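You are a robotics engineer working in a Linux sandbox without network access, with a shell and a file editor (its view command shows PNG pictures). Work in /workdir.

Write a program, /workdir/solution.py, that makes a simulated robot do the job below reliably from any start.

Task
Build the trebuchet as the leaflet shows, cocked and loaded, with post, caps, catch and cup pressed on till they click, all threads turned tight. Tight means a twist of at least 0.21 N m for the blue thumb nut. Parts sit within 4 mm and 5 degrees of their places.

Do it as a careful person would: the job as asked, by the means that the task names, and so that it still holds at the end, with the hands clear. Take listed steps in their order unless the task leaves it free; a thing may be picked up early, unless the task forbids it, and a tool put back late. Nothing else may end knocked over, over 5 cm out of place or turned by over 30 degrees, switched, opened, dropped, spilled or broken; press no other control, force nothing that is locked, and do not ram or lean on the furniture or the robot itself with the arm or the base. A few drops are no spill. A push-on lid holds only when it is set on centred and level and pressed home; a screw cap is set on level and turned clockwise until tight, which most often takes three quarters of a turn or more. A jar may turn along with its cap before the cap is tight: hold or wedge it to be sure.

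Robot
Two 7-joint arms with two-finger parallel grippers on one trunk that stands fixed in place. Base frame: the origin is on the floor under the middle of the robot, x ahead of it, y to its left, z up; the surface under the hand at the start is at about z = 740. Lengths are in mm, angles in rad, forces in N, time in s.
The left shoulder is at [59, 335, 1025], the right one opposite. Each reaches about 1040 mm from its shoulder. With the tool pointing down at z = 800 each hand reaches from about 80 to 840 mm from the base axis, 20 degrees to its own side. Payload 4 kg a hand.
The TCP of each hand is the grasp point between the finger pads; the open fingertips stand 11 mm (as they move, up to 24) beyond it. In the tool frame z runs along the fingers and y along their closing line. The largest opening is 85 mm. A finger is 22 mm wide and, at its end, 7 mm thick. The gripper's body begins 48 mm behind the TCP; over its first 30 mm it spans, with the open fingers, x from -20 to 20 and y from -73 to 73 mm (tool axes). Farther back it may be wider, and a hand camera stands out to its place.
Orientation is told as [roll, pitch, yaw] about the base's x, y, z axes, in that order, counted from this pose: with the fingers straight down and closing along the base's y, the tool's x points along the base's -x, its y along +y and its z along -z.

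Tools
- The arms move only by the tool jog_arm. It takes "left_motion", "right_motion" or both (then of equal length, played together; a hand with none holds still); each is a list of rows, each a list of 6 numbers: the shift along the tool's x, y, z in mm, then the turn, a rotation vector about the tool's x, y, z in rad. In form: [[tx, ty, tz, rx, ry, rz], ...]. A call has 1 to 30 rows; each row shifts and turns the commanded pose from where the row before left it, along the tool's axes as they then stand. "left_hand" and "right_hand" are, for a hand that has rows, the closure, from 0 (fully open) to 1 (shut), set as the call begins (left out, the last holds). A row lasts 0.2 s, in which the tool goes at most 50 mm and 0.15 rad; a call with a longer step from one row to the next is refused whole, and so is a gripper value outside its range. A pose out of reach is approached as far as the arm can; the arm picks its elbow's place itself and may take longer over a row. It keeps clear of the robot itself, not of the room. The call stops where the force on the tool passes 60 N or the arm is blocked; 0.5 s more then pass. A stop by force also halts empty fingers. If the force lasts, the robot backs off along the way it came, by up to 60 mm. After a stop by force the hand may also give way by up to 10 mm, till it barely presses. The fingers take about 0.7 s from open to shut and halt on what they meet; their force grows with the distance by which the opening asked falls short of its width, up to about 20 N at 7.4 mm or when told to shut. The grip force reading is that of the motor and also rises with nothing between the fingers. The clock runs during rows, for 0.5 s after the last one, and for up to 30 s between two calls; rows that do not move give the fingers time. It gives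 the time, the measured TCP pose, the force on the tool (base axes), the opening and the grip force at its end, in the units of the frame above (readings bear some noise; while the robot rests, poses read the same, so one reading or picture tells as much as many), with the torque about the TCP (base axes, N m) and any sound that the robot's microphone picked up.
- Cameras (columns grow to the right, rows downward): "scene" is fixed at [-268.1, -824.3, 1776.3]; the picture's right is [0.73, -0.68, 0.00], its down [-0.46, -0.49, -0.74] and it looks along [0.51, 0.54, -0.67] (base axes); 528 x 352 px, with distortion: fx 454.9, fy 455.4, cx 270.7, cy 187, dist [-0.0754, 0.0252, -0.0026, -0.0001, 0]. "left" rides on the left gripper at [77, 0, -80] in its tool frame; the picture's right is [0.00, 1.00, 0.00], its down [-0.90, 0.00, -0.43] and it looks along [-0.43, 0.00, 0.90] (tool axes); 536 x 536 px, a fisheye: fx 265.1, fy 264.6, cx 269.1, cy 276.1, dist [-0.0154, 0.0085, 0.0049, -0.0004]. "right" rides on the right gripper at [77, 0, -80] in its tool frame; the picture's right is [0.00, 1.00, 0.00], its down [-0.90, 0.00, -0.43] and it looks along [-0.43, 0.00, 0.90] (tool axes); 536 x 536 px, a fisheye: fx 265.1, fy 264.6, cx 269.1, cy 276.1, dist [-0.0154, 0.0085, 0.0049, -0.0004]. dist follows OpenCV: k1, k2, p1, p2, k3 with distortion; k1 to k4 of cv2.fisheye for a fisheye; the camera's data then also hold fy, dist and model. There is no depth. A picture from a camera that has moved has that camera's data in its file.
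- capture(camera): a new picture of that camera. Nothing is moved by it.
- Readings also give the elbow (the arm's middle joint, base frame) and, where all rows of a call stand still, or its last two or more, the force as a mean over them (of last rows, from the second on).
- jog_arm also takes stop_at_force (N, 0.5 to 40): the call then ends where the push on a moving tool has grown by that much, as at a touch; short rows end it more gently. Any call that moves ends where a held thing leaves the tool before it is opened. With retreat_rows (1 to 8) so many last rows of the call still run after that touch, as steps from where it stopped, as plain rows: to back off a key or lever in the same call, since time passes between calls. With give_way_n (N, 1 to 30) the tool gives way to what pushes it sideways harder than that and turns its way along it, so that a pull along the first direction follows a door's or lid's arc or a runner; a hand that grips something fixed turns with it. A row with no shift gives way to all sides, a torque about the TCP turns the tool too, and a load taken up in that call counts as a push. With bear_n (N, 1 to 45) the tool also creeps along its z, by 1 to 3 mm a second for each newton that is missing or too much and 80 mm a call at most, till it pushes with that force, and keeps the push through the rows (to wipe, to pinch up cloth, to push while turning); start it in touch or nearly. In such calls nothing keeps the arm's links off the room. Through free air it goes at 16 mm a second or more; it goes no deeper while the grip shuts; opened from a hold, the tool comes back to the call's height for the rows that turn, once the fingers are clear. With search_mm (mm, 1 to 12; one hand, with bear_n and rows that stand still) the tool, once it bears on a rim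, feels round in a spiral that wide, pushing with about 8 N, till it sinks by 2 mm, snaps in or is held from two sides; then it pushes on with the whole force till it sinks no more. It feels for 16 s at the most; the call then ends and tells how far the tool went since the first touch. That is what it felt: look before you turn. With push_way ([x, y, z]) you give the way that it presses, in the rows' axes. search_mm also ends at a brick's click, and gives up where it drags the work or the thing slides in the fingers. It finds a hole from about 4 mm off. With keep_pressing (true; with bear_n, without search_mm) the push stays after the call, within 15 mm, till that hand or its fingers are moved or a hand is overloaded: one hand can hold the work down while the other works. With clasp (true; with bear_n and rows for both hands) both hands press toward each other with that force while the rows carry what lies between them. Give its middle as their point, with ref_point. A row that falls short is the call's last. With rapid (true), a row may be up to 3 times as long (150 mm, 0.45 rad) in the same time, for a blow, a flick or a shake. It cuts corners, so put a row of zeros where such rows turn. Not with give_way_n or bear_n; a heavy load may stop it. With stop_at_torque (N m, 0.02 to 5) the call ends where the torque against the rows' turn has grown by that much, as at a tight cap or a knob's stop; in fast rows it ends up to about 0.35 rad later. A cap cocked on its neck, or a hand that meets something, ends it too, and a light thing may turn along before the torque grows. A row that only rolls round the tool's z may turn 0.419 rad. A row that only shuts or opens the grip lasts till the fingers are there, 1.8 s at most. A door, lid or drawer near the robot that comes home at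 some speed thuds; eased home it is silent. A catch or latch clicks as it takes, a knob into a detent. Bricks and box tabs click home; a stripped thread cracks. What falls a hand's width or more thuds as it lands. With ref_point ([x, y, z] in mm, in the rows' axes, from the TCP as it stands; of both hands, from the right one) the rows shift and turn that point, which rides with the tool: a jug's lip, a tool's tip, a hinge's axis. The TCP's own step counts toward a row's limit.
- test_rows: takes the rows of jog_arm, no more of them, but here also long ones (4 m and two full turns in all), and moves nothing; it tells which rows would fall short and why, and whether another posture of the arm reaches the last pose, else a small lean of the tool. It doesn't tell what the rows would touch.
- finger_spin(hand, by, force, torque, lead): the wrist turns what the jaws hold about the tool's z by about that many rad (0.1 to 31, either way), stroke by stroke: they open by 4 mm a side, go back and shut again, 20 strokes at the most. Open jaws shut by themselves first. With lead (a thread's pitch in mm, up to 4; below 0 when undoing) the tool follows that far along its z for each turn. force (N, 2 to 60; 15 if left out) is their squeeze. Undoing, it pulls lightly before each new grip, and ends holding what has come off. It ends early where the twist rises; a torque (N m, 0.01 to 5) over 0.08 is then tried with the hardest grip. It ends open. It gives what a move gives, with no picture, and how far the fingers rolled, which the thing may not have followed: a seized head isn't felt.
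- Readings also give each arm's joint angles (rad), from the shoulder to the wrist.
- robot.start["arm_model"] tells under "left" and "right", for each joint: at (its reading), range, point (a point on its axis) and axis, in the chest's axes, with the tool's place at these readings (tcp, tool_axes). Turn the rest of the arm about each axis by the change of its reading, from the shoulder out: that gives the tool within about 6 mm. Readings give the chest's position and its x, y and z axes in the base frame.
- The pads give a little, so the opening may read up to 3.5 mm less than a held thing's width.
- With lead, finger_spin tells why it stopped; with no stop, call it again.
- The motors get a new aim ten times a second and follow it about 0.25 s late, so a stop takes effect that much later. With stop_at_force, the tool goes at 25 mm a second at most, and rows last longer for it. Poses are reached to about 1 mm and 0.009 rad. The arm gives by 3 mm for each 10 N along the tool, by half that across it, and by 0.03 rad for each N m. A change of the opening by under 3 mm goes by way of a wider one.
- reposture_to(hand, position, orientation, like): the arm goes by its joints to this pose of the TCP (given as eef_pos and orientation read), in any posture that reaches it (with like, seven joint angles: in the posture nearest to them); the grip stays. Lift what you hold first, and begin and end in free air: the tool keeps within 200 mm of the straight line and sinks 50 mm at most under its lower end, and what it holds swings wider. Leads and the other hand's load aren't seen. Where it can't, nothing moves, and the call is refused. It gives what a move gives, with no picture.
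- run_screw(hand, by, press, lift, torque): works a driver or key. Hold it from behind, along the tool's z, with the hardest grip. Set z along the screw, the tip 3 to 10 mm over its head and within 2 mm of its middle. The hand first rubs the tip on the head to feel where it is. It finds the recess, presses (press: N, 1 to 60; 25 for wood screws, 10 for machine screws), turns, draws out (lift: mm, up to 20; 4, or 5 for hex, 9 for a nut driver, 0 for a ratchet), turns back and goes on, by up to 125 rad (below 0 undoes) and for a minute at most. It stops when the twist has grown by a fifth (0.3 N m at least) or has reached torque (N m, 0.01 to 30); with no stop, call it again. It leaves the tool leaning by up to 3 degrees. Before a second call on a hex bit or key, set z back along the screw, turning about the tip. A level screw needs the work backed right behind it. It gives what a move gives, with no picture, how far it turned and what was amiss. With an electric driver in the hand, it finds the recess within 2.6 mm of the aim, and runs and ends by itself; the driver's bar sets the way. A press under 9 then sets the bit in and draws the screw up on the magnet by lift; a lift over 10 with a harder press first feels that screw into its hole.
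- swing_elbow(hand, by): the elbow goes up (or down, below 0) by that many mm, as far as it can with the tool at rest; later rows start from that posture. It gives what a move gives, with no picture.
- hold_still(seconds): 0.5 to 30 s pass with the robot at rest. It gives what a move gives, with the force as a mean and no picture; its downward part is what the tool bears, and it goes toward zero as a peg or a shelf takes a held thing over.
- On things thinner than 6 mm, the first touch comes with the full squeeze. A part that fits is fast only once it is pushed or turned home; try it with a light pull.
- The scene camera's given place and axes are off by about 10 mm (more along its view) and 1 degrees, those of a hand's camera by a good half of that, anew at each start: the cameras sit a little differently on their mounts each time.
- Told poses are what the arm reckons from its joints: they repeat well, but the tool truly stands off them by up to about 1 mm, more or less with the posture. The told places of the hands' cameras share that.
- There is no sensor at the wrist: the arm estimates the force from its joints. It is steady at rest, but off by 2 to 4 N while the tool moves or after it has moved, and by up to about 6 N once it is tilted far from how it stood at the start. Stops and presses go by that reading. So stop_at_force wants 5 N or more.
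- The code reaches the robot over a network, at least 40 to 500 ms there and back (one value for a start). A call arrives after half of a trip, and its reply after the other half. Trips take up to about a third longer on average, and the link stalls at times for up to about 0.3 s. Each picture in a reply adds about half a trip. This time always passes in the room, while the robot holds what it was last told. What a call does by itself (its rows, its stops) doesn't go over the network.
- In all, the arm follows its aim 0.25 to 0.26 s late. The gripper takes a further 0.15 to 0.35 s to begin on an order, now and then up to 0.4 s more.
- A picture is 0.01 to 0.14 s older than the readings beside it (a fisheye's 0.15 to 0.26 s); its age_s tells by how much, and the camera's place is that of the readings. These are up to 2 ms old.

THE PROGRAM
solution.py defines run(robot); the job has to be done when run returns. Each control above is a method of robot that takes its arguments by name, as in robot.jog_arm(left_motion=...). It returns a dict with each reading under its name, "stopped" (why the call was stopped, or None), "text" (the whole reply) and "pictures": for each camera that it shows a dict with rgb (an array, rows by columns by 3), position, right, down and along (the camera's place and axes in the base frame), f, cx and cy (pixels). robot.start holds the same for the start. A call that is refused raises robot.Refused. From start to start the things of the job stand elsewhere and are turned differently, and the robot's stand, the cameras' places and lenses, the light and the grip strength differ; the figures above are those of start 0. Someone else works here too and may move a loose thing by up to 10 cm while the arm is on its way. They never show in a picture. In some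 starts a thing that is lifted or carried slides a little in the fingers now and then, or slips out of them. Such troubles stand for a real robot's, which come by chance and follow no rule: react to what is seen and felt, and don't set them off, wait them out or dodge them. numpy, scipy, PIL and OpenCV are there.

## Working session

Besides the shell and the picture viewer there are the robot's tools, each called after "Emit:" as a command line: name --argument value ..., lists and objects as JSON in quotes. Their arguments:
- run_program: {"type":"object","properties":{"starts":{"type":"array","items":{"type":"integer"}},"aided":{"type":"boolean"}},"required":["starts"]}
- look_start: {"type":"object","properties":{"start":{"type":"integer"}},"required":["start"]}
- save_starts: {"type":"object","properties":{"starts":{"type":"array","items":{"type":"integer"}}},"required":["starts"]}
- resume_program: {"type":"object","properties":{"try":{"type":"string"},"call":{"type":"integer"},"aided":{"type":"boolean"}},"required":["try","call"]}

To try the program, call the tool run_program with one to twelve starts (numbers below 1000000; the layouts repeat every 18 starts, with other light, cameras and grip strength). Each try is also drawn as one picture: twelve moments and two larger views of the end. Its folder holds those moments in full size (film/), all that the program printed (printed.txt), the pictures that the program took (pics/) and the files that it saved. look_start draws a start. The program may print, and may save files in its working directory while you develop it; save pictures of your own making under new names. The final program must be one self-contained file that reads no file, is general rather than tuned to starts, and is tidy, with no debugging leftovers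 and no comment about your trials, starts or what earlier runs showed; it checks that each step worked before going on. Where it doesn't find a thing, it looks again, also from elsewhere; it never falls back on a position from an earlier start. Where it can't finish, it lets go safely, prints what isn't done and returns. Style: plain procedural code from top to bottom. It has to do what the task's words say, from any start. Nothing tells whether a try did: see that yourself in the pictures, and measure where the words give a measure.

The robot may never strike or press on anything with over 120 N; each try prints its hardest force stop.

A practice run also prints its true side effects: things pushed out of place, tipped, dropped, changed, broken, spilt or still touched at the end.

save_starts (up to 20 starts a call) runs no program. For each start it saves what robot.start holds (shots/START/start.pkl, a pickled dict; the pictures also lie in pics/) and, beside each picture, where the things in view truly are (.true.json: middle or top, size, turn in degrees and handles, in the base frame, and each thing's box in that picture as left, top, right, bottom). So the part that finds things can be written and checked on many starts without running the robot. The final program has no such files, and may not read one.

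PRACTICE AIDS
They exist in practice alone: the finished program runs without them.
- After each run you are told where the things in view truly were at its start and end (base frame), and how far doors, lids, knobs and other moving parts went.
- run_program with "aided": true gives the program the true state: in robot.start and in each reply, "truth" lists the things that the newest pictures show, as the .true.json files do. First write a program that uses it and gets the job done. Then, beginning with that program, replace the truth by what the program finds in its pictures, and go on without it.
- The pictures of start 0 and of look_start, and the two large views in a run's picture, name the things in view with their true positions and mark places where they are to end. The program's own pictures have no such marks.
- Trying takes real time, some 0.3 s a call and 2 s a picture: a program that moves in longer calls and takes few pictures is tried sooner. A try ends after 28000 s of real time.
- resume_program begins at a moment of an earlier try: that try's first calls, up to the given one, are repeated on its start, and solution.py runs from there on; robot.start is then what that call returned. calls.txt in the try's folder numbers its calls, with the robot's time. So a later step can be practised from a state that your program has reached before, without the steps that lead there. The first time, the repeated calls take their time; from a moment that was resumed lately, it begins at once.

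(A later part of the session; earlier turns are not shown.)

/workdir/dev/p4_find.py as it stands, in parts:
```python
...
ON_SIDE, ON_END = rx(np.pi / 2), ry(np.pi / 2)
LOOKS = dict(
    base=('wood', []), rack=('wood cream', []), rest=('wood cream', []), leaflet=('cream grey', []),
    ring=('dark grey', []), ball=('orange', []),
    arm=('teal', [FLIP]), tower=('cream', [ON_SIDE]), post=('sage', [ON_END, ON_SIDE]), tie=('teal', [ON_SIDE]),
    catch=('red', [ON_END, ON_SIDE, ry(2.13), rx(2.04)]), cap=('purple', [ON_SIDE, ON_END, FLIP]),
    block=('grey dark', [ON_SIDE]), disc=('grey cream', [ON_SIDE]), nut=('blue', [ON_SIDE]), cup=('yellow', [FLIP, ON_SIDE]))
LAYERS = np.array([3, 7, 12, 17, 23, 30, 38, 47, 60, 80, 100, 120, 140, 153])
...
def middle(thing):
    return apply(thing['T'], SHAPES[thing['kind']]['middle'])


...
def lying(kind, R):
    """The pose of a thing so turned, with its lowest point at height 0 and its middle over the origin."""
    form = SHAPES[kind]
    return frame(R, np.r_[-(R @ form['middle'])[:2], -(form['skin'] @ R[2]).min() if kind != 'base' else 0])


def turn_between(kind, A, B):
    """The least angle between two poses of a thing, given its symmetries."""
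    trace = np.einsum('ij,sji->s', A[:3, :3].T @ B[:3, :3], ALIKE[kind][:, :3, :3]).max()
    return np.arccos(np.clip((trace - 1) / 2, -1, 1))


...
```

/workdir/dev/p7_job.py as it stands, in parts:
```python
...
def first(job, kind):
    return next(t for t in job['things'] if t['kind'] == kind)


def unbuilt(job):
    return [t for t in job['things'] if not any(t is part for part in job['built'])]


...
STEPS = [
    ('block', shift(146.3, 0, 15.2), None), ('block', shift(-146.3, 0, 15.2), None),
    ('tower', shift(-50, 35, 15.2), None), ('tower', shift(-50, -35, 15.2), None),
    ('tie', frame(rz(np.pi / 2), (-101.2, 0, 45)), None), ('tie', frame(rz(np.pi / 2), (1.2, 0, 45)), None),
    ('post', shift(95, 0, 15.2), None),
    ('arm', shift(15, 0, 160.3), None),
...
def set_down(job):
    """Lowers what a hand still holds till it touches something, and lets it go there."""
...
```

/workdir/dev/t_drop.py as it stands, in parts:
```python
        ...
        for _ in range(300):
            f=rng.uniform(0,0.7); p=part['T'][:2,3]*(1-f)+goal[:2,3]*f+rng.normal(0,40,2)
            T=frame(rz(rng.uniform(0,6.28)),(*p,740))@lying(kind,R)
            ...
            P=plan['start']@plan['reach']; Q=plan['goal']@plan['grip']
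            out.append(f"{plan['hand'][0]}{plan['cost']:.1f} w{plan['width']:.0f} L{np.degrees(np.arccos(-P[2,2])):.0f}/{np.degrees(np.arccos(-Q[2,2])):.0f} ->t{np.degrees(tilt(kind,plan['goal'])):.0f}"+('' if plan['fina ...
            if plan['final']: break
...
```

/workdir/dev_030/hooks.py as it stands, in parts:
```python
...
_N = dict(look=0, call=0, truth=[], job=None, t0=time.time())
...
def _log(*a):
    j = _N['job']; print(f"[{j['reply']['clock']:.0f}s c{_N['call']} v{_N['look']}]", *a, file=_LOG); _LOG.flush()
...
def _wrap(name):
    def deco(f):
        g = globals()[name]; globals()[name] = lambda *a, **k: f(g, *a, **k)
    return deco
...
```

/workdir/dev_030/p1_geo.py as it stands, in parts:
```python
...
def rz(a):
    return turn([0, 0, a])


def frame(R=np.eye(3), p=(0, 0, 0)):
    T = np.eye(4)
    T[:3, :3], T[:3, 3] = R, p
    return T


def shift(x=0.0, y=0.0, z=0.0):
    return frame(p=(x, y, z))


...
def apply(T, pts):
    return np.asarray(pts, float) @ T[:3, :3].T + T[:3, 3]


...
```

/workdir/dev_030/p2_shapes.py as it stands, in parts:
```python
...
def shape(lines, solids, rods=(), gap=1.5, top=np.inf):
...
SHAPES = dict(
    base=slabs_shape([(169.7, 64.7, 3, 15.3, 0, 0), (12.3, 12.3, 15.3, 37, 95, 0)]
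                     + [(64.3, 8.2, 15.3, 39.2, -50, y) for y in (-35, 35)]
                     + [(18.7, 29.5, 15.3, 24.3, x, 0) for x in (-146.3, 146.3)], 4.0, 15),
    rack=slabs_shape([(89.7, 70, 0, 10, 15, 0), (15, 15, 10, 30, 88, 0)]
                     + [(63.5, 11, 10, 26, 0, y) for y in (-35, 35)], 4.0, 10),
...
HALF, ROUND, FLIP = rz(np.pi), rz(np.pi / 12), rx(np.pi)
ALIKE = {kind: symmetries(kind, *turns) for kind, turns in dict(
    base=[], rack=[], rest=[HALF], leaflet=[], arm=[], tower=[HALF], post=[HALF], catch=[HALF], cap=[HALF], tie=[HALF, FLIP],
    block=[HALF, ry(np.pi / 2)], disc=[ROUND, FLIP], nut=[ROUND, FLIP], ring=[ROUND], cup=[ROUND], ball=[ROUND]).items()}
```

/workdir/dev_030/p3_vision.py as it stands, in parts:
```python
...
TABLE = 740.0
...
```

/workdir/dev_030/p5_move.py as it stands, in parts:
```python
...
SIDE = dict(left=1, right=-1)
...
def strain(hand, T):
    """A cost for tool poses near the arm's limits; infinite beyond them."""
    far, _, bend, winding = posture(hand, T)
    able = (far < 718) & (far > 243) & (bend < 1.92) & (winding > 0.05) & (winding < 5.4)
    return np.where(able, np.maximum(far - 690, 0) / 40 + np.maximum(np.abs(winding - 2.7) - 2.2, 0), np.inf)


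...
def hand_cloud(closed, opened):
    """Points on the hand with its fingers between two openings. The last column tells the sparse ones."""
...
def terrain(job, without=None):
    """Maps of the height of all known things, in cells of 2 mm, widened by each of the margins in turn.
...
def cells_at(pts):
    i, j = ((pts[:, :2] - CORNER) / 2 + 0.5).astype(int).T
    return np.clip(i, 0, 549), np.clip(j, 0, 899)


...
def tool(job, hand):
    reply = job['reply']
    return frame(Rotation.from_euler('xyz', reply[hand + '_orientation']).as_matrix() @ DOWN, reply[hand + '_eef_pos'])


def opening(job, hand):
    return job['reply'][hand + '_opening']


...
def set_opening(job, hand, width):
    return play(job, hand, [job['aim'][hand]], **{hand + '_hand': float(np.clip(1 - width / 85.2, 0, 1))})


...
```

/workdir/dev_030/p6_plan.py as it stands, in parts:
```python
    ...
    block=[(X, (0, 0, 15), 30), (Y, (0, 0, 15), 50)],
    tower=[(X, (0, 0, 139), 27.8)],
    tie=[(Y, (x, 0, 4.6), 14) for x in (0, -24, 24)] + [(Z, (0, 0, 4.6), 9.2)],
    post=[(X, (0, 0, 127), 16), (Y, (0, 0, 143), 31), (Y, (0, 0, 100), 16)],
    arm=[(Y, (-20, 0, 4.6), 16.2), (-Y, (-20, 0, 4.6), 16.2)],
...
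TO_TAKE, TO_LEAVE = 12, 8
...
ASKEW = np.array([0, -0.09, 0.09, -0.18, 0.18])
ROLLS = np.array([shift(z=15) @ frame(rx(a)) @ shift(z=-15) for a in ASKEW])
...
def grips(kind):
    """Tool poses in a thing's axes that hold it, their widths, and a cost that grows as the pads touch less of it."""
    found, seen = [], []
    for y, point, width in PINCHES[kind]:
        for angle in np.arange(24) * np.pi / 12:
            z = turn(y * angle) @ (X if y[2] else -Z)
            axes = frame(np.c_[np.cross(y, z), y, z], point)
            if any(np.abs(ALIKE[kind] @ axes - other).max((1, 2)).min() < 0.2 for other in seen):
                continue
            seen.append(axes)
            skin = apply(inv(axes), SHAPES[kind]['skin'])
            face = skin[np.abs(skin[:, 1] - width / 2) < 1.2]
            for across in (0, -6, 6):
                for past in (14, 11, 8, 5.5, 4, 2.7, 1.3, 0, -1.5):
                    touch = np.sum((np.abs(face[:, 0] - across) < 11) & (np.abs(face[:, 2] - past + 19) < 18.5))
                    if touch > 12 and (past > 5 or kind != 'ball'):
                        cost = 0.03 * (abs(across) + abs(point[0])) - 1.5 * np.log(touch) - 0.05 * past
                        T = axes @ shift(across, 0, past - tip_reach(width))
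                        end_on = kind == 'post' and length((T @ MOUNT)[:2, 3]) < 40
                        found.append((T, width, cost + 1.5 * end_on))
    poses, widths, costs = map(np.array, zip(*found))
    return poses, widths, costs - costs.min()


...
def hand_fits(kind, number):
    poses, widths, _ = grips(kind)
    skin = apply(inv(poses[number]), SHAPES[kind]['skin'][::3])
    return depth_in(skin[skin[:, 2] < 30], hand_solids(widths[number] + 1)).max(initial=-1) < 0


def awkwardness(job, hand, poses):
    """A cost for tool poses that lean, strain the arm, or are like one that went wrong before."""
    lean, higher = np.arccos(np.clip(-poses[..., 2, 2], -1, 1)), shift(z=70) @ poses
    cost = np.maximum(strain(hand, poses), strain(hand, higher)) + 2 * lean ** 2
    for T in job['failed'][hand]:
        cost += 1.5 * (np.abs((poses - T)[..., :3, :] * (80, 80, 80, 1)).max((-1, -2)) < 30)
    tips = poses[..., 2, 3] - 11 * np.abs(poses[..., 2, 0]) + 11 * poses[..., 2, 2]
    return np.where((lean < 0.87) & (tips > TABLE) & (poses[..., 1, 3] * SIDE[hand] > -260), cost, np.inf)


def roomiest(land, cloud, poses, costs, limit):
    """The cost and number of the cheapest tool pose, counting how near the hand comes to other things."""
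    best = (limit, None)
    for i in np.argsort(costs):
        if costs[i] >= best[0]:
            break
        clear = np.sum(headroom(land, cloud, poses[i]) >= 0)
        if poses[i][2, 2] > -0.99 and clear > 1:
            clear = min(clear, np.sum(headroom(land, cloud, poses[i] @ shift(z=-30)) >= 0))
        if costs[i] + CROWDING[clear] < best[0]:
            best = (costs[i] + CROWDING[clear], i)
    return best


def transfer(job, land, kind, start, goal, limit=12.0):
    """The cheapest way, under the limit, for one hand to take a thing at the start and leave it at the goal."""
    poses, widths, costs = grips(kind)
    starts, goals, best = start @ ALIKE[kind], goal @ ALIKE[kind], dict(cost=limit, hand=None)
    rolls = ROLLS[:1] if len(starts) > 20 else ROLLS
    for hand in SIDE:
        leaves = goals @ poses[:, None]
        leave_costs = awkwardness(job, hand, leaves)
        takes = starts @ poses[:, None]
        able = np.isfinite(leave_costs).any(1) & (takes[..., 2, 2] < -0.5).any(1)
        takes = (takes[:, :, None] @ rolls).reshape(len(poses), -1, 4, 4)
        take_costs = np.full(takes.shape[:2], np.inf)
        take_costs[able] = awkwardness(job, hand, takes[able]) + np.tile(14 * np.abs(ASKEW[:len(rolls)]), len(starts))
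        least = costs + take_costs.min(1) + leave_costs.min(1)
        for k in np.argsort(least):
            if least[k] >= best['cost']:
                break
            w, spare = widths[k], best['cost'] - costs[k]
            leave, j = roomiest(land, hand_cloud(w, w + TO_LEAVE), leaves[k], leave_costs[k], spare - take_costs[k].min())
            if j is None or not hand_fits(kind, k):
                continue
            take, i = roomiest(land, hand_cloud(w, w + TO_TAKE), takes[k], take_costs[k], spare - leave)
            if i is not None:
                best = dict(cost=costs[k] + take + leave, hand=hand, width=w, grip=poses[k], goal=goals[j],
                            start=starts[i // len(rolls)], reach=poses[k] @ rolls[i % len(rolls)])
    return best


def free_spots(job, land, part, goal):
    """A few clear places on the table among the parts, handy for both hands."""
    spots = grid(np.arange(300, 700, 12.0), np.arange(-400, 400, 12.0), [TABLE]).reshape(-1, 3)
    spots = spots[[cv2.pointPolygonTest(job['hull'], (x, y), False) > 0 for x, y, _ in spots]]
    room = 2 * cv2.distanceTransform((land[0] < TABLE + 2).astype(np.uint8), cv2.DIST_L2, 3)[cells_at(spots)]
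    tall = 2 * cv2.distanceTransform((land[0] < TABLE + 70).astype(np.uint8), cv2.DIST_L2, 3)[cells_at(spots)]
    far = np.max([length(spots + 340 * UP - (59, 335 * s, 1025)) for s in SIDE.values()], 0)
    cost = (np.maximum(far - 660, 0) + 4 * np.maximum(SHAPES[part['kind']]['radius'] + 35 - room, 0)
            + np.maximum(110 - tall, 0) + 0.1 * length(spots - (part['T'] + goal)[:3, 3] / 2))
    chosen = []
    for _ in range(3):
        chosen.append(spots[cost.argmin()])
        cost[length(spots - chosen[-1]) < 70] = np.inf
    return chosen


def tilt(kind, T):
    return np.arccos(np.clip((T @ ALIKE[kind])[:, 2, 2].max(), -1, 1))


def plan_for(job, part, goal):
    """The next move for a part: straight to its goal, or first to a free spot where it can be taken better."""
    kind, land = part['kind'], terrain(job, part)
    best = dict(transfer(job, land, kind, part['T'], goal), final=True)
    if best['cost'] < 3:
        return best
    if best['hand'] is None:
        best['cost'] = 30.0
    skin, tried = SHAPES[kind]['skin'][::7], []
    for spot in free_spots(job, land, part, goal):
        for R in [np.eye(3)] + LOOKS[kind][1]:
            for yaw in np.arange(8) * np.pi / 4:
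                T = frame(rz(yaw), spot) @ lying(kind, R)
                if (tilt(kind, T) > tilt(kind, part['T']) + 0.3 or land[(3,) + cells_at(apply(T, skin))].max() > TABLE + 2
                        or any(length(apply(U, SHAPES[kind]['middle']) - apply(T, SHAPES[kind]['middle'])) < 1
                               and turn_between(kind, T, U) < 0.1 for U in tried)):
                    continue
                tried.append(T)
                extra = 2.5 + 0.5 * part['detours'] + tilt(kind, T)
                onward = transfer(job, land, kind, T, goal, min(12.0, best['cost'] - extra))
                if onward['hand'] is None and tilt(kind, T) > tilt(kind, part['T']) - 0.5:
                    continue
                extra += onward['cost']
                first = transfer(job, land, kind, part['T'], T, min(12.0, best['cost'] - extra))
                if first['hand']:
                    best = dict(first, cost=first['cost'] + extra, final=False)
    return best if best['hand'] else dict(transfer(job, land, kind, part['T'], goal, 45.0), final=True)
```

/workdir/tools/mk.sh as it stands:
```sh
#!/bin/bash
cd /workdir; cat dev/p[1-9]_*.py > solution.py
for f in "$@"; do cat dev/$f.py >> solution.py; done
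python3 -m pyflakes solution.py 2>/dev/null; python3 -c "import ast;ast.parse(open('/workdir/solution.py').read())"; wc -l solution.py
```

```bash
cd /workdir; python3 - <<'E'
def sub(f,a,b):
    s=open(f).read(); assert s.count(a)==1,(f,a,s.count(a)); open(f,'w').write(s.replace(a,b))
f='dev/p6_plan.py'; s=open(f).read()
a=s.index('def awkwardness'); b=s.index('def roomiest')
s=s[:a]+'''def awkwardness(job, hand, poses):
    """A cost for tool poses that lean, strain the arm, or are like one that went wrong before."""
    lean, costs = np.arccos(np.clip(-poses[..., 2, 2], -1, 1)), np.full(poses.shape[:-2], np.inf)
    tips = poses[..., 2, 3] - 11 * np.abs(poses[..., 2, 0]) + 11 * poses[..., 2, 2]
    able = (lean < 0.87) & (tips > TABLE) & (poses[..., 1, 3] * SIDE[hand] > -260)
    poses = poses[able]
    costs[able] = np.maximum(strain(hand, poses), strain(hand, shift(z=70) @ poses)) + 2 * lean[able] ** 2
    for T in job['failed'][hand]:
        costs[able] += 1.5 * (np.abs((poses - T)[:, :3] * (80, 80, 80, 1)).max((1, 2)) < 30)
    return costs


'''+s[b:]
a=s.index('def transfer'); b=s.index('def free_spots')
s=s[:a]+'''def transfer(job, land, kind, start, aims, limit):
    """The cheapest way, under the limit, for one hand to take a thing at the start and leave it at one of the aims.

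    An aim is a pose and the cost of going on from there; only the final one costs nothing."""
    poses, widths, costs = grips(kind)
    starts, goals = start @ ALIKE[kind], np.vstack([T @ ALIKE[kind] for T, _ in aims])
    tolls, best = np.repeat([toll for _, toll in aims], len(starts)), dict(cost=limit, hand=None)
    rolls = ROLLS[:1] if len(starts) > 20 else ROLLS
    takes = ((starts @ poses[:, None])[:, :, None] @ rolls).reshape(len(poses), -1, 4, 4)
    for hand in SIDE:
        take_costs = awkwardness(job, hand, takes) + np.tile(14 * np.abs(ASKEW[:len(rolls)]), len(starts))
        least = costs + take_costs.min(1)
        able = least < best['cost']
        leave_costs = np.full((len(poses), len(goals)), np.inf)
        leave_costs[able] = awkwardness(job, hand, goals @ poses[able, None]) + tolls
        least += leave_costs.min(1)
        for k in np.argsort(least):
            if least[k] >= best['cost']:
                break
            w, spare = widths[k], best['cost'] - costs[k]
            take, i = roomiest(land, hand_cloud(w, w + TO_TAKE), takes[k], take_costs[k], spare - leave_costs[k].min())
            if i is None or not hand_fits(kind, k):
                continue
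            leave, j = roomiest(land, hand_cloud(w, w + TO_LEAVE), goals @ poses[k], leave_costs[k], spare - take)
            if j is not None:
                best = dict(cost=costs[k] + take + leave, hand=hand, width=w, grip=poses[k], goal=goals[j], final=not tolls[j],
                            start=starts[i // len(rolls)], reach=poses[k] @ rolls[i % len(rolls)])
    return best


'''+s[b:]
a=s.index('def plan_for')
s=s[:a]+'''def plan_for(job, part, goal):
    """The next move for a part: straight to its goal, or first to a free spot where it can be taken better.

    A part that has tumbled may have to be set down there more than once, a quarter turn nearer to upright each time."""
    kind, land, aims = part['kind'], terrain(job, part), [(goal, 0)]
    best = transfer(job, land, kind, part['T'], aims, 60)
    if best['cost'] < 3:
        return best
    skin, spots, toll = SHAPES[kind]['skin'][::7], free_spots(job, land, part, goal), 2.5 + 0.5 * part['detours']
    for R in [np.eye(3)] + LOOKS[kind][1]:
        rest, stands = lying(kind, R), []
        if tilt(kind, rest) > tilt(kind, part['T']) + 0.3:
            continue
        for yaw in np.arange(8) * np.pi / 4:
            if all(turn_between(kind, frame(rz(yaw)) @ rest, T) > 0.1 for T in stands):
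                stands.append(frame(rz(yaw)) @ rest)
        stands = [shift(*spot) @ T for spot in spots for T in stands]
        onward = [(T, transfer(job, land, kind, T, aims, best['cost'] - toll)) for T in stands
                  if land[(3,) + cells_at(apply(T, skin))].max() < TABLE + 2]
        aims = aims + [(T, plan['cost'] + toll) for T, plan in onward if plan['hand']]
        best = min(best, transfer(job, land, kind, part['T'], aims, best['cost']), key=lambda plan: plan['cost'])
    return best


'''
s=s.replace("(14, 11, 8, 5.5, 4, 2.7, 1.3, 0, -1.5)","(14, 11, 8, 5.5, 4, 2.7, 1.3, 0, -1.5, -3)")
open(f,'w').write(s)
sub('dev/p4_find.py',"tie=('teal', [ON_SIDE])","tie=('teal', [ON_END, ON_SIDE])")
sub('dev/p4_find.py',"cap=('purple', [ON_SIDE, ON_END, FLIP])","cap=('purple', [ON_END, ON_SIDE, FLIP])")
sub('dev/p4_find.py',"[FLIP, ON_SIDE]))","[ON_SIDE, FLIP]))")
s=open('dev/t_drop.py').read().replace("np.arccos(-P[2,2])","np.arccos(min(1,-P[2,2]))").replace("np.arccos(-Q[2,2])","np.arccos(min(1,-Q[2,2]))").replace("rng.normal(0,40,2)","rng.normal(0,40+_/3,2)")
open('dev/t_drop.py','w').write(s)
E
(timeout 560 python3 dev/t_drop.py cap tower tie block > tmp/d1.txt 2>&1 &  timeout 560 python3 dev/t_drop.py post catch cup disc nut arm > tmp/d2.txt 2>&1; wait); cat tmp/d1.txt tmp/d2.txt
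```

```text
cap t90 1 52 [490. 205.] 11s l9.1 w14 L0/0 ->t90>>; r6.6 w14 L45/45 ->t0
cap t90 1 48 [662. 185.] 11s l9.1 w14 L0/0 ->t90>>; r6.6 w14 L45/45 ->t0
cap t90 1 47 [605. 150.] 12s l10.2 w15 L0/0 ->t90>>; r6.6 w14 L45/45 ->t0
cap t90 2 53 [738.  97.] 25s l18.0 w34 L15/15 ->t90>>; r13.6 w34 L45/45 ->t0>>; l4.2 w14 L15/15 ->t0
cap t90 2 50 [521. 174.] 16s l14.7 w15 L45/45 ->t90>>; r6.6 w14 L45/45 ->t0
cap t90 2 48 [731. 299.] 13s l15.0 w15 L45/45 ->t90>>; r6.6 w14 L45/45 ->t0
cap t180 3 51 [466. 198.] 17s l13.6 w14 L45/45 ->t90>>; r6.6 w14 L45/45 ->t0
cap t180 3 36 [553. 398.] 17s l14.2 w14 L45/45 ->t90>>; r6.6 w14 L45/45 ->t0
cap t180 3 36 [576. 417.] 16s l13.6 w14 L45/45 ->t90>>; r6.6 w14 L45/45 ->t0
tower t90 1 44 [531. 522.] 2s l30.6 w28 L10/0 ->t90>>; r6.0 w28 L45/45 ->t0
tower t90 1 51 [727. 383.] 1s l17.3 w28 L10/0 ->t90>>; l6.1 w28 L45/45 ->t0
tower t90 1 41 [895. 247.] 0s NONE!!!
tie t90 1 51 [489. 164.] 12s l12.7 w14 L45/45 ->t0>>; l3.9 w14 L0/0 ->t0
tie t90 1 52 [415.  68.] 10s l11.7 w14 L45/45 ->t0>>; r2.9 w14 L0/0 ->t0
tie t90 1 47 [353. 183.] 11s l13.0 w14 L45/45 ->t0>>; r3.9 w14 L0/0 ->t0
tie t90 2 42 [486.  10.] 26s r19.4 w9 L45/45 ->t90>>; l12.2 w14 L45/45 ->t0>>; l2.9 w14 L0/0 ->t0
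tie t90 2 45 [316.  69.] 22s l20.4 w9 L45/45 ->t90>>; l13.2 w14 L45/45 ->t0>>; l3.9 w14 L0/0 ->t0
tie t90 2 44 [443. 186.] 28s r21.0 w9 L45/45 ->t90>>; l13.2 w14 L45/45 ->t0>>; l3.9 w14 L0/0 ->t0
block t90 1 52 [ 435. -386.] 7s r7.5 w30 L45/45 ->t0>>; r1.9 w50 L0/0 ->t0
block t90 1 44 [386.  10.] 4s l5.3 w30 L45/45 ->t0
block t90 1 52 [ 495. -412.] 6s r7.7 w30 L45/45 ->t0>>; r1.9 w50 L0/0 ->t0
post t90 1 52 [741. 139.] 3s r9.0 w31 L45/45 ->t0
post t90 1 48 [413. 196.] 1s r4.8 w31 L45/45 ->t0
post t90 1 53 [686. 141.] 3s NONE!!!
post t90 2 48 [430. 312.] 1s l6.6 w16 L0/0 ->t90>>; r3.0 w16 L45/45 ->t0
post t90 2 44 [412. 265.] 2s l6.0 w16 L0/0 ->t90>>; l3.0 w16 L45/45 ->t0
post t90 2 53 [736. 103.] 1s l5.7 w16 L45/45 ->t0
catch t90 1 52 [404. 300.] 3s l5.7 w38 L45/45 ->t0
catch t90 1 41 [553. 104.] 8s r9.1 w38 L0/0 ->t90>>; r5.5 w38 L45/45 ->t0
catch t90 1 53 [485. 140.] 2s l5.5 w38 L45/45 ->t0
catch t90 2 37 [474. 444.] 6s l7.0 w23 L0/0 ->t90>>; l4.5 w6 L45/45 ->t0
catch t90 2 44 [412. 235.] 2s r4.5 w6 L45/45 ->t0
catch t90 2 52 [426. 209.] 7s l7.5 w23 L0/0 ->t90>>; l4.5 w6 L45/45 ->t0
catch t122 3 52 [479. 352.] 12s l11.1 w38 L2/30 ->t90>>; r5.5 w38 L45/45 ->t0
catch t122 3 37 [505. 424.] 10s l9.7 w38 L17/15 ->t90>>; l5.5 w38 L45/45 ->t0
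catch t122 3 45 [409.  27.] 15s r13.0 w38 L6/30 ->t90>>; l5.5 w38 L45/45 ->t0
catch t117 4 53 [448. 180.] 13s l7.3 w23 L12/15 ->t90>>; l4.5 w6 L45/45 ->t0
catch t117 4 52 [434. 197.] 12s l8.3 w23 L3/30 ->t90>>; l4.5 w6 L45/45 ->t0
catch t117 4 44 [457. 157.] 12s r9.3 w23 L3/30 ->t90>>; l4.5 w6 L45/45 ->t0
cup t90 1 37 [ 706. -209.] 1s r5.0 w49 L0/0 ->t90>>; r2.5 w49 L45/45 ->t0
cup t90 1 41 [ 559. -328.] 2s r5.2 w49 L15/0 ->t90>>; r2.5 w49 L45/45 ->t0
cup t180 2 36 [ 610. -294.] 2s r8.7 w49 L45/45 ->t90>>; r2.5 w49 L45/45 ->t0
cup t180 2 51 [ 500. -190.] 2s l8.7 w49 L45/45 ->t90>>; r2.5 w49 L45/45 ->t0
cup t180 2 42 [ 678. -249.] 2s l8.7 w49 L45/45 ->t90>>; r2.5 w49 L45/45 ->t0
disc t90 1 51 [ 523. -176.] 4s l6.5 w40 L15/0 ->t90>>; r3.1 w40 L45/45 ->t0
disc t90 1 42 [559.  39.] 2s l4.3 w40 L47/45 ->t0
disc t90 1 45 [ 599. -300.] 2s r4.3 w40 L47/45 ->t0
nut t90 1 47 [ 443. -202.] 2s r3.3 w30 L45/45 ->t0
nut t90 1 37 [ 513. -290.] 2s r3.9 w30 L45/45 ->t0
nut t90 1 48 [ 575. -212.] 2s r3.5 w30 L45/45 ->t0
arm t0 0 48 [ 610. -130.] 0s r3.8 w16 L0/0 ->t0
arm t0 0 44 [425. -97.] 0s l2.1 w16 L0/0 ->t0
arm t0 0 53 [500. 111.] 0s r2.1 w16 L0/0 ->t0
arm no spot
arm t180 1 36 [228. -54.] 1s NONE!!!
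arm t180 1 45 [316.  62.] 0s NONE!!!
```

```bash
cd /workdir; python3 - <<'E'
def sub(f,a,b):
    s=open(f).read(); assert s.count(a)==1,(f,a,s.count(a)); open(f,'w').write(s.replace(a,b))
f='dev/p6_plan.py'
sub(f,'''    An aim is a pose and the cost of going on from there; only the final one costs nothing."""''',
'''    An aim is a pose and the cost of going on from there; the first is the final one. A small part that has tumbled can
    be held only by a corner of the pads, so it had better be stood upright before it is fitted."""''')
sub(f,"""    rolls = ROLLS[:1] if""","""    tolls[:len(starts)] = 9 * (tilt(kind, start) > 0.7 and SHAPES[kind]['radius'] < 60)
    rolls = ROLLS[:1] if""")
sub(f,"""best = dict(cost=costs[k] + take + leave, hand=hand, width=w, grip=poses[k], goal=goals[j], final=not tolls[j],
                            start=starts[i // len(rolls)], reach=poses[k] @ rolls[i % len(rolls)])""",
"""best = dict(cost=costs[k] + take + leave, hand=hand, width=w, grip=poses[k], goal=goals[j],
                            final=j < len(starts), start=starts[i // len(rolls)], reach=poses[k] @ rolls[i % len(rolls)])""")
sub(f,"tower=[(X, (0, 0, 139), 27.8)],","tower=[(X, (0, 0, 139), 27.8), (Z, (0, 0, 14.5), 29)],")
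sub(f,"(Y, (0, 0, 100), 16)],","(Y, (0, 0, 100), 16), (X, (0, 0, 65), 16), (Y, (0, 0, 55), 16)],")
E
(timeout 560 python3 dev/t_plan.py 0 1 2 3 4 5 6 7 8 > tmp/d1.txt 2>&1 &  timeout 560 python3 dev/t_plan.py 9 10 11 12 13 14 15 16 17 > tmp/d2.txt 2>&1; wait); cat tmp/d1.txt tmp/d2.txt | sed 's/; /;/g'
```

```text
0 21s block r1.9 w50 t14;block r1.9 w30 t18;tower l0.1 w28 t125;tower l0.1 w28 t125;tie l3.9 w14 t2;tie>> l9.7 w14 t5 L15;tie r2.9 w14 t2;post l0.0 w16 t113;arm l0.8 w16 t-9;catch l1.5 w6 t16;cap l3.3 w34 t2;cap l3.3 w34 t2;disc r1.4 w40 t3;disc r1.5 w40 t3;disc l1.5 w40 t3;nut r0.7 w30 t12;cup r0.0 w49 t6;ball r0.2 w52 t15
1 13s block r1.9 w50 t14;block l3.2 w50 t15 L15;tower l0.1 w28 t125;tower l0.1 w28 t125;tie r2.9 w14 t2;tie l2.9 w14 t2;post r0.0 w16 t113;arm l1.2 w16 t-6 L15;catch l2.1 w6 t18 L15;cap l3.3 w34 t2;cap l3.9 w34 t2;disc l1.4 w40 t3;disc r2.0 w40 t3;disc r2.1 w40 t3;nut r1.4 w30 t2;cup r0.0 w49 t6;ball r0.2 w52 t15
2 17s block r1.9 w50 t14;block r1.9 w30 t18;tower l0.2 w28 t125;tower l0.1 w28 t125;tie l3.9 w14 t2;tie l3.9 w14 t2;post l0.3 w16 t113 L15;arm r1.3 w16 t-6 L15;catch r1.5 w6 t16;cap l3.6 w34 t2;cap l4.8 w34 t5 L15;disc l1.4 w40 t3;disc r2.0 w40 t3;disc r2.1 w40 t3;nut r1.6 w30 t5 L15;cup r0.0 w49 t6;ball r0.2 w52 t15
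3 12s block r1.9 w50 t14;block r2.7 w50 t14 L15;tower l0.1 w28 t125;tower l0.4 w28 t125 L15;tie l3.9 w14 t2;tie l3.5 w14 t2;post r0.0 w16 t113;arm l2.5 w16 t-6 L16 askew;catch r1.5 w6 t16;cap l3.3 w34 t2;cap l3.3 w34 t2;disc l1.4 w40 t3;disc r2.6 w40 t5 L15;disc r2.6 w40 t5 L15;nut r1.7 w30 t4 L15;cup r0.0 w49 t6;ball r0.2 w52 t15
4 14s block r1.9 w50 t14;block r1.9 w30 t18;tower l0.1 w28 t125;tower l0.1 w28 t125;tie l3.9 w14 t2;tie l4.1 w14 t2;post r0.0 w16 t113;arm r0.8 w16 t-9;catch r1.5 w6 t16;cap l3.3 w34 t2;cap l3.8 w14 t6;disc r1.4 w40 t3;disc r1.5 w40 t3;disc r1.6 w40 t3;nut r0.7 w30 t12;cup r0.0 w49 t6;ball r0.2 w52 t15
5 14s block r1.9 w50 t14;block r2.4 w50 t14;tower l1.0 w28 t125 L15;tower l1.1 w28 t130 L15;tie l2.9 w14 t2;tie r2.9 w14 t2;post l1.3 w16 t115 L30;arm r1.5 w16 t-6 L15;catch r2.0 w6 t18 L15;cap r3.4 w34 t2;cap l4.9 w34 t5 L15;disc r1.7 w40 t3;disc r1.9 w40 t3;disc r2.6 w40 t5 L15;nut r1.8 w30 t2;cup r0.0 w49 t6;ball r0.2 w52 t15
6 16s block r1.9 w50 t14;block l2.7 w30 t15 L15;tower l0.4 w28 t125 L15;tower l0.4 w28 t125 L15;tie l3.9 w14 t2;tie l3.9 w14 t2;post l0.3 w16 t113 L15;arm l3.7 w16 t-5 L16 askew;catch l2.0 w6 t18 L15;cap l4.2 w14 t6 L15;cap l3.3 w34 t2;disc l1.4 w40 t3;disc r3.8 w40 t8 L30;disc r3.8 w40 t8 L30;nut r2.5 w30 t7 L30;cup r0.3 w49 t6;ball r0.6 w52 t18 L15
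7 23s block r1.9 w50 t14;block r1.9 w30 t18;tower l0.4 w28 t125 L15;tower l0.4 w28 t125 L15;tie r2.9 w14 t2;tie>> l8.5 w14 t2;tie r2.9 w14 t2;post r0.3 w16 t113 L15;arm r2.7 w16 t-6 L16 askew;catch r2.0 w6 t18 L15;cap l4.3 w34 t5 L15;cap l3.3 w34 t2;disc l1.5 w40 t3;disc r2.0 w40 t3;disc r2.6 w40 t5 L15;nut r1.6 w30 t5 L15;cup r0.1 w49 t6;ball r0.2 w52 t15
8 5s block l1.9 w50 t14;block r3.1 w30 t15 L15;tower l0.1 w28 t125;tower l0.1 w28 t125;tie l2.9 w14 t2;tie l3.5 w14 t2;post l0.0 w16 t113;arm l1.2 w16 t-6 L15;catch l1.5 w6 t16;cap l2.5 w34 t2;cap l2.5 w34 t2;disc l1.4 w40 t3;disc l1.5 w40 t3;disc r3.6 w40 t6 L15;nut r2.3 w30 t7 L30;cup r0.0 w49 t6;ball r0.2 w52 t15
9 14s block r1.9 w50 t14;block r1.9 w30 t14;tower l0.2 w28 t125;tower l0.1 w28 t125;tie l3.9 w14 t2;tie l3.9 w14 t2;post l1.1 w31 t129 L15;arm r0.8 w16 t-9;catch r1.5 w6 t16;cap r3.5 w34 t2;cap l3.3 w34 t2;disc r1.4 w40 t3;disc r1.5 w40 t3;disc r1.5 w40 t3;nut r0.7 w30 t12;cup r0.0 w49 t6;ball r0.2 w52 t15
10 13s block r1.9 w50 t14;block r2.5 w30 t15 L15;tower l0.4 w28 t125;tower l0.1 w28 t125;tie l3.9 w14 t2;tie r2.9 w14 t2;post l0.4 w16 t113 L15;arm r1.2 w16 t-6 L15;catch r2.6 w6 t18 L15;cap l3.8 w34 t2;cap l3.3 w34 t2;disc l1.4 w40 t3;disc r1.9 w40 t3;disc r2.0 w40 t3;nut r4.2 w30 t5 L15;cup r0.0 w49 t6;ball r0.2 w52 t15
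11 9s block r1.9 w50 t14;block l1.9 w30 t18;tower l0.1 w28 t125;tower l0.1 w28 t125;tie l2.9 w14 t2;tie l2.9 w14 t2;post l0.0 w16 t113;arm l1.1 w16 t-9;catch l1.5 w6 t16;cap l3.3 w34 t2;cap r3.8 w14 t6;disc r1.6 w40 t3;disc r1.9 w40 t3;disc r2.0 w40 t3;nut r1.4 w30 t2;cup r0.0 w49 t6;ball r0.2 w52 t15
12 11s block r1.9 w50 t14;block r1.9 w30 t18;tower l0.1 w28 t125;tower l0.1 w28 t125;tie l3.9 w14 t2;tie l3.5 w14 t2;post l0.3 w16 t113 L15;arm r0.8 w16 t-9;catch r1.7 w6 t16;cap l3.3 w34 t2;cap l3.3 w34 t2;disc r1.4 w40 t3;disc r1.5 w40 t3;disc r1.6 w40 t3;nut r1.0 w30 t2;cup r0.0 w49 t6;ball r0.2 w52 t15
13 17s block r1.9 w50 t14;block l1.9 w30 t18;tower l0.1 w28 t125;tower l0.1 w28 t125;tie l2.9 w14 t2;tie l2.9 w14 t2;post l0.3 w16 t113 L15;arm l1.6 w16 t-6 L15;catch r1.5 w6 t16;cap l3.3 w34 t2;cap l6.0 w14 t7 L30;disc l1.4 w40 t3;disc l1.5 w40 t3;disc r2.6 w40 t5 L15;nut r1.7 w30 t5 L15;cup r0.0 w49 t6;ball r0.2 w52 t15
14 16s block r1.9 w50 t14;block r2.6 w30 t15 L15;tower l0.4 w28 t125;tower l0.1 w28 t125;tie l3.9 w14 t2;tie l3.9 w14 t2;post r0.0 w16 t113;arm l2.7 w16 t-6 L16 askew;catch l2.1 w6 t18 L15;cap l3.9 w34 t2;cap l5.2 w14 t9 L30;disc l1.9 w40 t3;disc r3.0 w40 t5 L15;disc r3.1 w40 t5 L15;nut r2.2 w30 t4 L15;cup r0.0 w49 t6;ball r0.5 w52 t15
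15 16s block r1.9 w50 t14;block r3.6 w50 t18 L30;tower l0.4 w28 t125 L15;tower l0.1 w28 t125;tie l3.9 w14 t2;tie r3.9 w14 t2;post r0.7 w16 t113 L15;arm r2.5 w16 t-5 L30;catch r2.0 w6 t18 L15;cap r4.2 w14 t6 L15;cap l3.4 w34 t2;disc r2.4 w40 t4 L15;disc r2.6 w40 t5 L15;disc r2.6 w40 t5 L15;nut r1.6 w30 t5 L15;cup r0.0 w49 t6;ball r0.2 w52 t15
16 14s block r1.9 w50 t14;block r1.9 w30 t18;tower l0.1 w28 t125;tower l0.1 w28 t125;tie l3.9 w14 t2;tie l3.9 w14 t2;post l0.3 w16 t113 L15;arm r1.2 w16 t-6 L15;catch l2.0 w6 t18 L15;cap l3.5 w34 t2;cap l4.2 w14 t6 L15;disc r2.1 w40 t3;disc r2.5 w40 t3;disc r2.6 w40 t5 L15;nut r1.6 w30 t5 L15;cup r0.0 w49 t6;ball r0.2 w52 t15
17 12s block r1.9 w50 t14;block r2.2 w30 t18;tower l0.4 w28 t125 L15;tower l0.4 w28 t125 L15;tie l3.9 w14 t2;tie l2.9 w14 t2;post l0.7 w16 t113 L15;arm r1.7 w16 t-6 L15;catch l3.2 w6 t20 L30;cap l4.2 w14 t6 L15;cap l4.1 w34 t5 L15;disc r2.4 w40 t4 L15;disc r2.6 w40 t5 L15;disc r2.6 w40 t5 L15;nut r1.6 w30 t5 L15;cup r0.0 w49 t6;ball r0.2 w52 t15
```

```bash
cd /workdir; cat > dev/drop.py <<'E'

# ---- practice only: lose parts on purpose
_P = dict(block=0.3, tower=0.17, tie=0.35, post=0.25, arm=0.2, catch=0.4, cap=0.45, disc=0.2, nut=0.4, cup=0.45, ball=0.35)
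class _Late(Exception): pass
@_wrap('build')
def _(g, job, step):
    rng = _N.setdefault('rng', np.random.default_rng(int(abs(sum(job['robot'].start['left_eef_pos'])) * 10) + 1))
    i = [k for k, s in enumerate(STEPS) if s is step][0]; _N['t'] = job['reply']['clock']
    _N['armed'] = rng.random() < _P[step[0]] and (rng.uniform(0.2, 0.45) if rng.random() < 0.7 else rng.uniform(0.45, 0.85))
    dropped = _N['armed']
    try: ok = not (_N.get('nodisc') and step[0] in ('disc', 'nut') or _N.get('nocup')) and g(job, step)
    except _Late: ok = False
    took = job['reply']['clock'] - _N['t']; _N['t'] = None
    if dropped or not ok: _log('DROPTEST', step[0], 'dropped' if dropped else '', 'ok' if ok else 'FAILED', round(took)); print('DROPTEST', step[0], 'dropped' if dropped else '', 'ok' if ok else 'FAILED', round(took))
    if not ok and step[0] not in ('tower', 'post', 'arm', 'catch'):
        set_down(job); _N['nodisc'] = _N.get('nodisc') or step[0] == 'disc'; _N['nocup'] = step[0] == 'cup'
        if len(job['built']) == i:
            loose = [t for t in unbuilt(job) if t['kind'] == step[0]]; bad = _N.get('last')
            if any(t is bad for t in loose): bad['kind'] = 'ring'; bad['T'] = None if bad['T'] is None else frame(p=middle(bad))
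            job['built'].append(dict(kind=step[0], T=first(job, 'base')['T'] @ step[1]))
        return True
    return ok
@_wrap('command')
def _(g, job, name, **args):
    if _N.get('t') and job['reply']['clock'] - _N['t'] > 520: _N['t'] = None; raise _Late()
    return g(job, name, **args)
@_wrap('travel')
def _(g, job, hand, T, above=0.0, part=None, width=None):
    if part: _N['last'] = part; _N['drop'], _N['armed'] = _N.get('armed'), None
    return g(job, hand, T, above, part, width)
@_wrap('play')
def _(g, job, hand, poses, **o):
    f, _N['drop'] = _N.get('drop'), None
    if not f: return g(job, hand, poses, **o)
    k = max(1, int(f * len(poses))); w = opening(job, hand)
    if not g(job, hand, poses[:k]): return False
    _log('DROP', round(f, 2), tool(job, hand)[:3, 3])
    g(job, hand, poses[k:k + 3], **{hand + '_hand': float(1 - (w + 5) / 85.2)}); set_opening(job, hand, 0); job['aim'][hand] = tool(job, hand)
    return False
E
tools/mk.sh hooks drop
```

```text
1742 solution.py
```

Emit:
run_program --starts '[54,55,56,57,58,59,60,62,63,64,66,70]' --aided true

```text
start 54: the program ran to its end; ended at 954 s after 415 calls; force stops 0; side effects: none; picture: runs/031_start54/film.png
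truly, at the start (base frame, mm): trebuchet base middle [470.0, -32.0, 759.0], turned -89.0 degrees; ballast block middle [547.0, -247.0, 755.0], turned 70.0 degrees; ballast block middle [349.0, -327.0, 755.0], turned -5.0 degrees; tower frame middle [527.0, 295.0, 830.0], turned -103.0 degrees; tower frame middle [595.0, 280.0, 830.0], turned -103.0 degrees; cross tie middle [337.0, 399.0, 744.0], turned 8.0 degrees; cross tie middle [308.0, 237.0, 744.0], turned -74.0 degrees; throwing arm middle [602.0, -53.0, 779.0], turned -90.0 degrees; counterweight disc middle [333.0, -478.0, 744.0], turned 98.0 degrees; counterweight disc middle [370.0, -398.0, 744.0], turned -68.0 degrees; counterweight disc middle [372.0, -244.0, 744.0], turned 93.0 degrees; contest ball middle [466.0, -377.0, 766.0], turned -111.0 degrees; bearing cap middle [578.0, 421.0, 747.0], turned -17.0 degrees; bearing cap middle [315.0, 55.0, 747.0], turned -85.0 degrees; catch post middle [336.0, 329.0, 817.0], turned 159.0 degrees; arm catch middle [400.0, 260.0, 754.0], turned 10.0 degrees
truly, at the end (base frame, mm): trebuchet base middle [470.0, -32.0, 759.0], turned -89.0 degrees; ballast block middle [471.0, -179.0, 770.0], turned 91.0 degrees; ballast block middle [468.0, 114.0, 770.0], turned -89.0 degrees; tower frame middle [504.0, 18.0, 835.0], turned -89.0 degrees; tower frame middle [579.0, 240.0, 846.0], turned -101.0 degrees; cross tie middle [337.0, 399.0, 744.0], turned 8.0 degrees; cross tie middle [308.0, 237.0, 744.0], turned -74.0 degrees; throwing arm middle [602.0, -53.0, 779.0], turned -90.0 degrees; counterweight disc middle [333.0, -478.0, 744.0], turned 98.0 degrees; counterweight disc middle [370.0, -398.0, 744.0], turned -68.0 degrees; counterweight disc middle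 [344.0, -303.0, 744.0], turned 174.0 degrees; contest ball middle [466.0, -377.0, 766.0], turned -111.0 degrees; bearing cap middle [578.0, 421.0, 747.0], turned -17.0 degrees; bearing cap middle [315.0, 55.0, 747.0], turned -85.0 degrees; catch post middle [336.0, 329.0, 817.0], turned 159.0 degrees; arm catch middle [400.0, 260.0, 754.0], turned 10.0 degrees
DROPTEST block dropped ok 102
DROPTEST tower dropped ok 100
Traceback (most recent call last):
  File "solution.py", line 1700, in _
    try: g(robot)
         ~^^^^^^^
  File "solution.py", line 1602, in run
    while done < len(STEPS) and build(job, STEPS[done]):
                                ~~~~~^^^^^^^^^^^^^^^^^^
  File "solution.py", line 1632, in <lambda>
    g = globals()[name]; globals()[name] = lambda *a, **k: f(g, *a, **k)
                                                           ~^^^^^^^^^^^^
  File "solution.py", line 1716, in _
    took = job['reply']['clock'] - _N['t']; _N['t'] = None
           ~~~~~~~~~~~~~~~~~~~~~~^~~~~~~~~
TypeError: unsupported operand type(s) for -: 'float' and 'NoneType'

real 1392 cpu 195 sim 953.0 looks 110

start 55: the program ran to its end; ended at 927 s after 387 calls; force stops 0; side effects: none; picture: runs/031_start55/film.png
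truly, at the start (base frame, mm): trebuchet base middle [557.0, -50.0, 759.0], turned -90.0 degrees; ballast block middle [446.0, -51.0, 755.0], turned 100.0 degrees; ballast block middle [426.0, -387.0, 755.0], turned -11.0 degrees; tower frame middle [574.0, 298.0, 830.0], turned -90.0 degrees; tower frame middle [644.0, 298.0, 830.0], turned -90.0 degrees; cross tie middle [484.0, 227.0, 744.0], turned -143.0 degrees; cross tie middle [438.0, 100.0, 744.0], turned -84.0 degrees; throwing arm middle [699.0, -9.0, 779.0], turned -88.0 degrees; counterweight disc middle [722.0, -350.0, 744.0], turned -97.0 degrees; counterweight disc middle [420.0, -171.0, 744.0], turned -1.0 degrees; counterweight disc middle [448.0, -271.0, 744.0], turned 116.0 degrees; contest ball middle [589.0, -413.0, 766.0], turned -51.0 degrees; bearing cap middle [476.0, 344.0, 747.0], turned -167.0 degrees; bearing cap middle [736.0, 169.0, 747.0], turned 29.0 degrees; catch post middle [441.0, 8.0, 817.0], turned 76.0 degrees; arm catch middle [533.0, 423.0, 754.0], turned -172.0 degrees
truly, at the end (base frame, mm): trebuchet base middle [557.0, -50.0, 759.0], turned -90.0 degrees; ballast block middle [557.0, 97.0, 770.0], turned -90.0 degrees; ballast block middle [557.0, -196.0, 770.0], turned 90.0 degrees; tower frame middle [592.0, 0.0, 835.0], turned -90.0 degrees; tower frame middle [636.0, 175.0, 833.0], turned -91.0 degrees; cross tie middle [484.0, 227.0, 744.0], turned -143.0 degrees; cross tie middle [438.0, 100.0, 744.0], turned -84.0 degrees; throwing arm middle [699.0, -9.0, 779.0], turned -88.0 degrees; counterweight disc middle [722.0, -350.0, 744.0], turned -97.0 degrees; counterweight disc middle [420.0, -171.0, 744.0], turned -1.0 degrees; counterweight disc middle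 [448.0, -271.0, 744.0], turned 116.0 degrees; contest ball middle [589.0, -413.0, 766.0], turned -51.0 degrees; bearing cap middle [476.0, 344.0, 747.0], turned -167.0 degrees; bearing cap middle [736.0, 169.0, 747.0], turned 29.0 degrees; catch post middle [441.0, 8.0, 817.0], turned 76.0 degrees; arm catch middle [533.0, 423.0, 754.0], turned -172.0 degrees
DROPTEST tower dropped ok 176
Traceback (most recent call last):
  File "solution.py", line 1700, in _
    try: g(robot)
         ~^^^^^^^
  File "solution.py", line 1602, in run
    while done < len(STEPS) and build(job, STEPS[done]):
                                ~~~~~^^^^^^^^^^^^^^^^^^
  File "solution.py", line 1632, in <lambda>
    g = globals()[name]; globals()[name] = lambda *a, **k: f(g, *a, **k)
                                                           ~^^^^^^^^^^^^
  File "solution.py", line 1716, in _
    took = job['reply']['clock'] - _N['t']; _N['t'] = None
           ~~~~~~~~~~~~~~~~~~~~~~^~~~~~~~~
TypeError: unsupported operand type(s) for -: 'float' and 'NoneType'

real 1299 cpu 181 sim 926.8 looks 104

start 56: the program ran to its end; ended at 1173 s after 520 calls; force stops 0; side effects: none; picture: runs/031_start56/film.png
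truly, at the start (base frame, mm): trebuchet base middle [564.0, -58.0, 759.0], turned -91.0 degrees; ballast block middle [525.0, -438.0, 755.0], turned -12.0 degrees; ballast block middle [474.0, -296.0, 755.0], turned 112.0 degrees; tower frame middle [581.0, 272.0, 830.0], turned -97.0 degrees; tower frame middle [650.0, 264.0, 830.0], turned -97.0 degrees; cross tie middle [511.0, 425.0, 744.0], turned -7.0 degrees; cross tie middle [388.0, 254.0, 744.0], turned 124.0 degrees; throwing arm middle [708.0, -53.0, 779.0], turned -89.0 degrees; counterweight disc middle [431.0, -31.0, 744.0], turned -22.0 degrees; counterweight disc middle [708.0, -300.0, 744.0], turned 159.0 degrees; counterweight disc middle [573.0, -365.0, 744.0], turned 148.0 degrees; contest ball middle [414.0, -115.0, 766.0], turned 163.0 degrees; bearing cap middle [492.0, 255.0, 747.0], turned 141.0 degrees; bearing cap middle [799.0, 215.0, 747.0], turned 40.0 degrees; catch post middle [752.0, 348.0, 817.0], turned 98.0 degrees; arm catch middle [446.0, 132.0, 754.0], turned -112.0 degrees
truly, at the end (base frame, mm): trebuchet base middle [564.0, -58.0, 759.0], turned -91.0 degrees; ballast block middle [568.0, 89.0, 770.0], turned 89.0 degrees; ballast block middle [561.0, -204.0, 770.0], turned -91.0 degrees; tower frame middle [600.0, -9.0, 835.0], turned -91.0 degrees; tower frame middle [530.0, -8.0, 835.0], turned -91.0 degrees; cross tie middle [566.0, 43.0, 789.0], turned 179.0 degrees; cross tie middle [564.0, -59.0, 789.0], turned -1.0 degrees; throwing arm middle [565.0, -74.0, 928.0], turned -91.0 degrees; counterweight disc middle [567.0, 56.0, 935.0], turned 50.0 degrees; counterweight disc middle [567.0, 56.0, 926.0], turned 23.0 degrees; counterweight disc middle [567.0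, 56.0, 917.0], turned -64.0 degrees; contest ball middle [562.0, -209.0, 954.0], turned 71.0 degrees; bearing cap middle [600.0, -9.0, 913.0], turned -92.0 degrees; bearing cap middle [530.0, -8.0, 913.0], turned 89.0 degrees; catch post middle [562.0, -153.0, 832.0], turned 88.0 degrees; arm catch middle [562.0, -153.0, 914.0], turned 89.0 degrees
DROPTEST catch dropped ok 97
DROPTEST disc dropped ok 93
DROPTEST nut dropped ok 320
The trebuchet is built.
real 1822 cpu 112 sim 1172.7 looks 100

start 57: the program ran to its end; ended at 1401 s after 585 calls; force stops 0; side effects: none; picture: runs/031_start57/film.png
truly, at the start (base frame, mm): trebuchet base middle [595.0, 8.0, 759.0], turned -86.0 degrees; ballast block middle [768.0, -166.0, 755.0], turned 36.0 degrees; ballast block middle [437.0, -362.0, 755.0], turned -151.0 degrees; tower frame middle [675.0, 363.0, 830.0], turned -75.0 degrees; tower frame middle [742.0, 381.0, 830.0], turned -75.0 degrees; cross tie middle [472.0, 281.0, 744.0], turned 51.0 degrees; cross tie middle [590.0, 404.0, 744.0], turned 89.0 degrees; throwing arm middle [745.0, 50.0, 779.0], turned -91.0 degrees; counterweight disc middle [476.0, -61.0, 744.0], turned 92.0 degrees; counterweight disc middle [613.0, -253.0, 744.0], turned -65.0 degrees; counterweight disc middle [788.0, -285.0, 744.0], turned -21.0 degrees; contest ball middle [710.0, -346.0, 766.0], turned 81.0 degrees; bearing cap middle [473.0, 387.0, 747.0], turned 110.0 degrees; bearing cap middle [445.0, 184.0, 747.0], turned -9.0 degrees; catch post middle [476.0, 84.0, 817.0], turned -39.0 degrees; arm catch middle [452.0, 4.0, 754.0], turned 18.0 degrees
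truly, at the end (base frame, mm): trebuchet base middle [595.0, 8.0, 759.0], turned -86.0 degrees; ballast block middle [586.0, 155.0, 770.0], turned -87.0 degrees; ballast block middle [603.0, -138.0, 770.0], turned -87.0 degrees; tower frame middle [627.0, 60.0, 835.0], turned -86.0 degrees; tower frame middle [557.0, 56.0, 835.0], turned -87.0 degrees; cross tie middle [589.0, 108.0, 789.0], turned -177.0 degrees; cross tie middle [595.0, 7.0, 789.0], turned 3.0 degrees; throwing arm middle [595.0, -7.0, 928.0], turned -87.0 degrees; counterweight disc middle [588.0, 124.0, 917.0], turned -24.0 degrees; counterweight disc middle [587.0, 123.0, 926.0], turned -62.0 degrees; counterweight disc middle [588.0, 124.0, 935.0], turned -34.0 degrees; contest ball middle [710.0, -346.0, 766.0], turned 81.0 degrees; bearing cap middle [557.0, 56.0, 913.0], turned 94.0 degrees; bearing cap middle [627.0, 60.0, 913.0], turned 94.0 degrees; catch post middle [601.0, -87.0, 832.0], turned -86.0 degrees; arm catch middle [601.0, -87.0, 914.0], turned -85.0 degrees
DROPTEST block dropped ok 106
DROPTEST cap dropped ok 110
DROPTEST cap dropped ok 266
DROPTEST nut dropped FAILED 213
Traceback (most recent call last):
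  File "solution.py", line 1700, in _
    try: g(robot)
         ~^^^^^^^
  File "solution.py", line 1602, in run
    while done < len(STEPS) and build(job, STEPS[done]):
                                ~~~~~^^^^^^^^^^^^^^^^^^
  File "solution.py", line 1632, in <lambda>
    g = globals()[name]; globals()[name] = lambda *a, **k: f(g, *a, **k)
                                                           ~^^^^^^^^^^^^
  File "solution.py", line 1714, in _
    try: ok = not (_N.get('nodisc') and step[0] in ('disc', 'nut') or _N.get('nocup')) and g(job, step)
                                                                                           ~^^^^^^^^^^^
  File "solution.py", line 1584, in build
    if plan['hand'] and take(job, part, plan):
                        ~~~~^^^^^^^^^^^^^^^^^
  File "solution.py", line 1632, in <lambda>
    g = globals()[name]; globals()[name] = lambda *a, **k: f(g, *a, **k)
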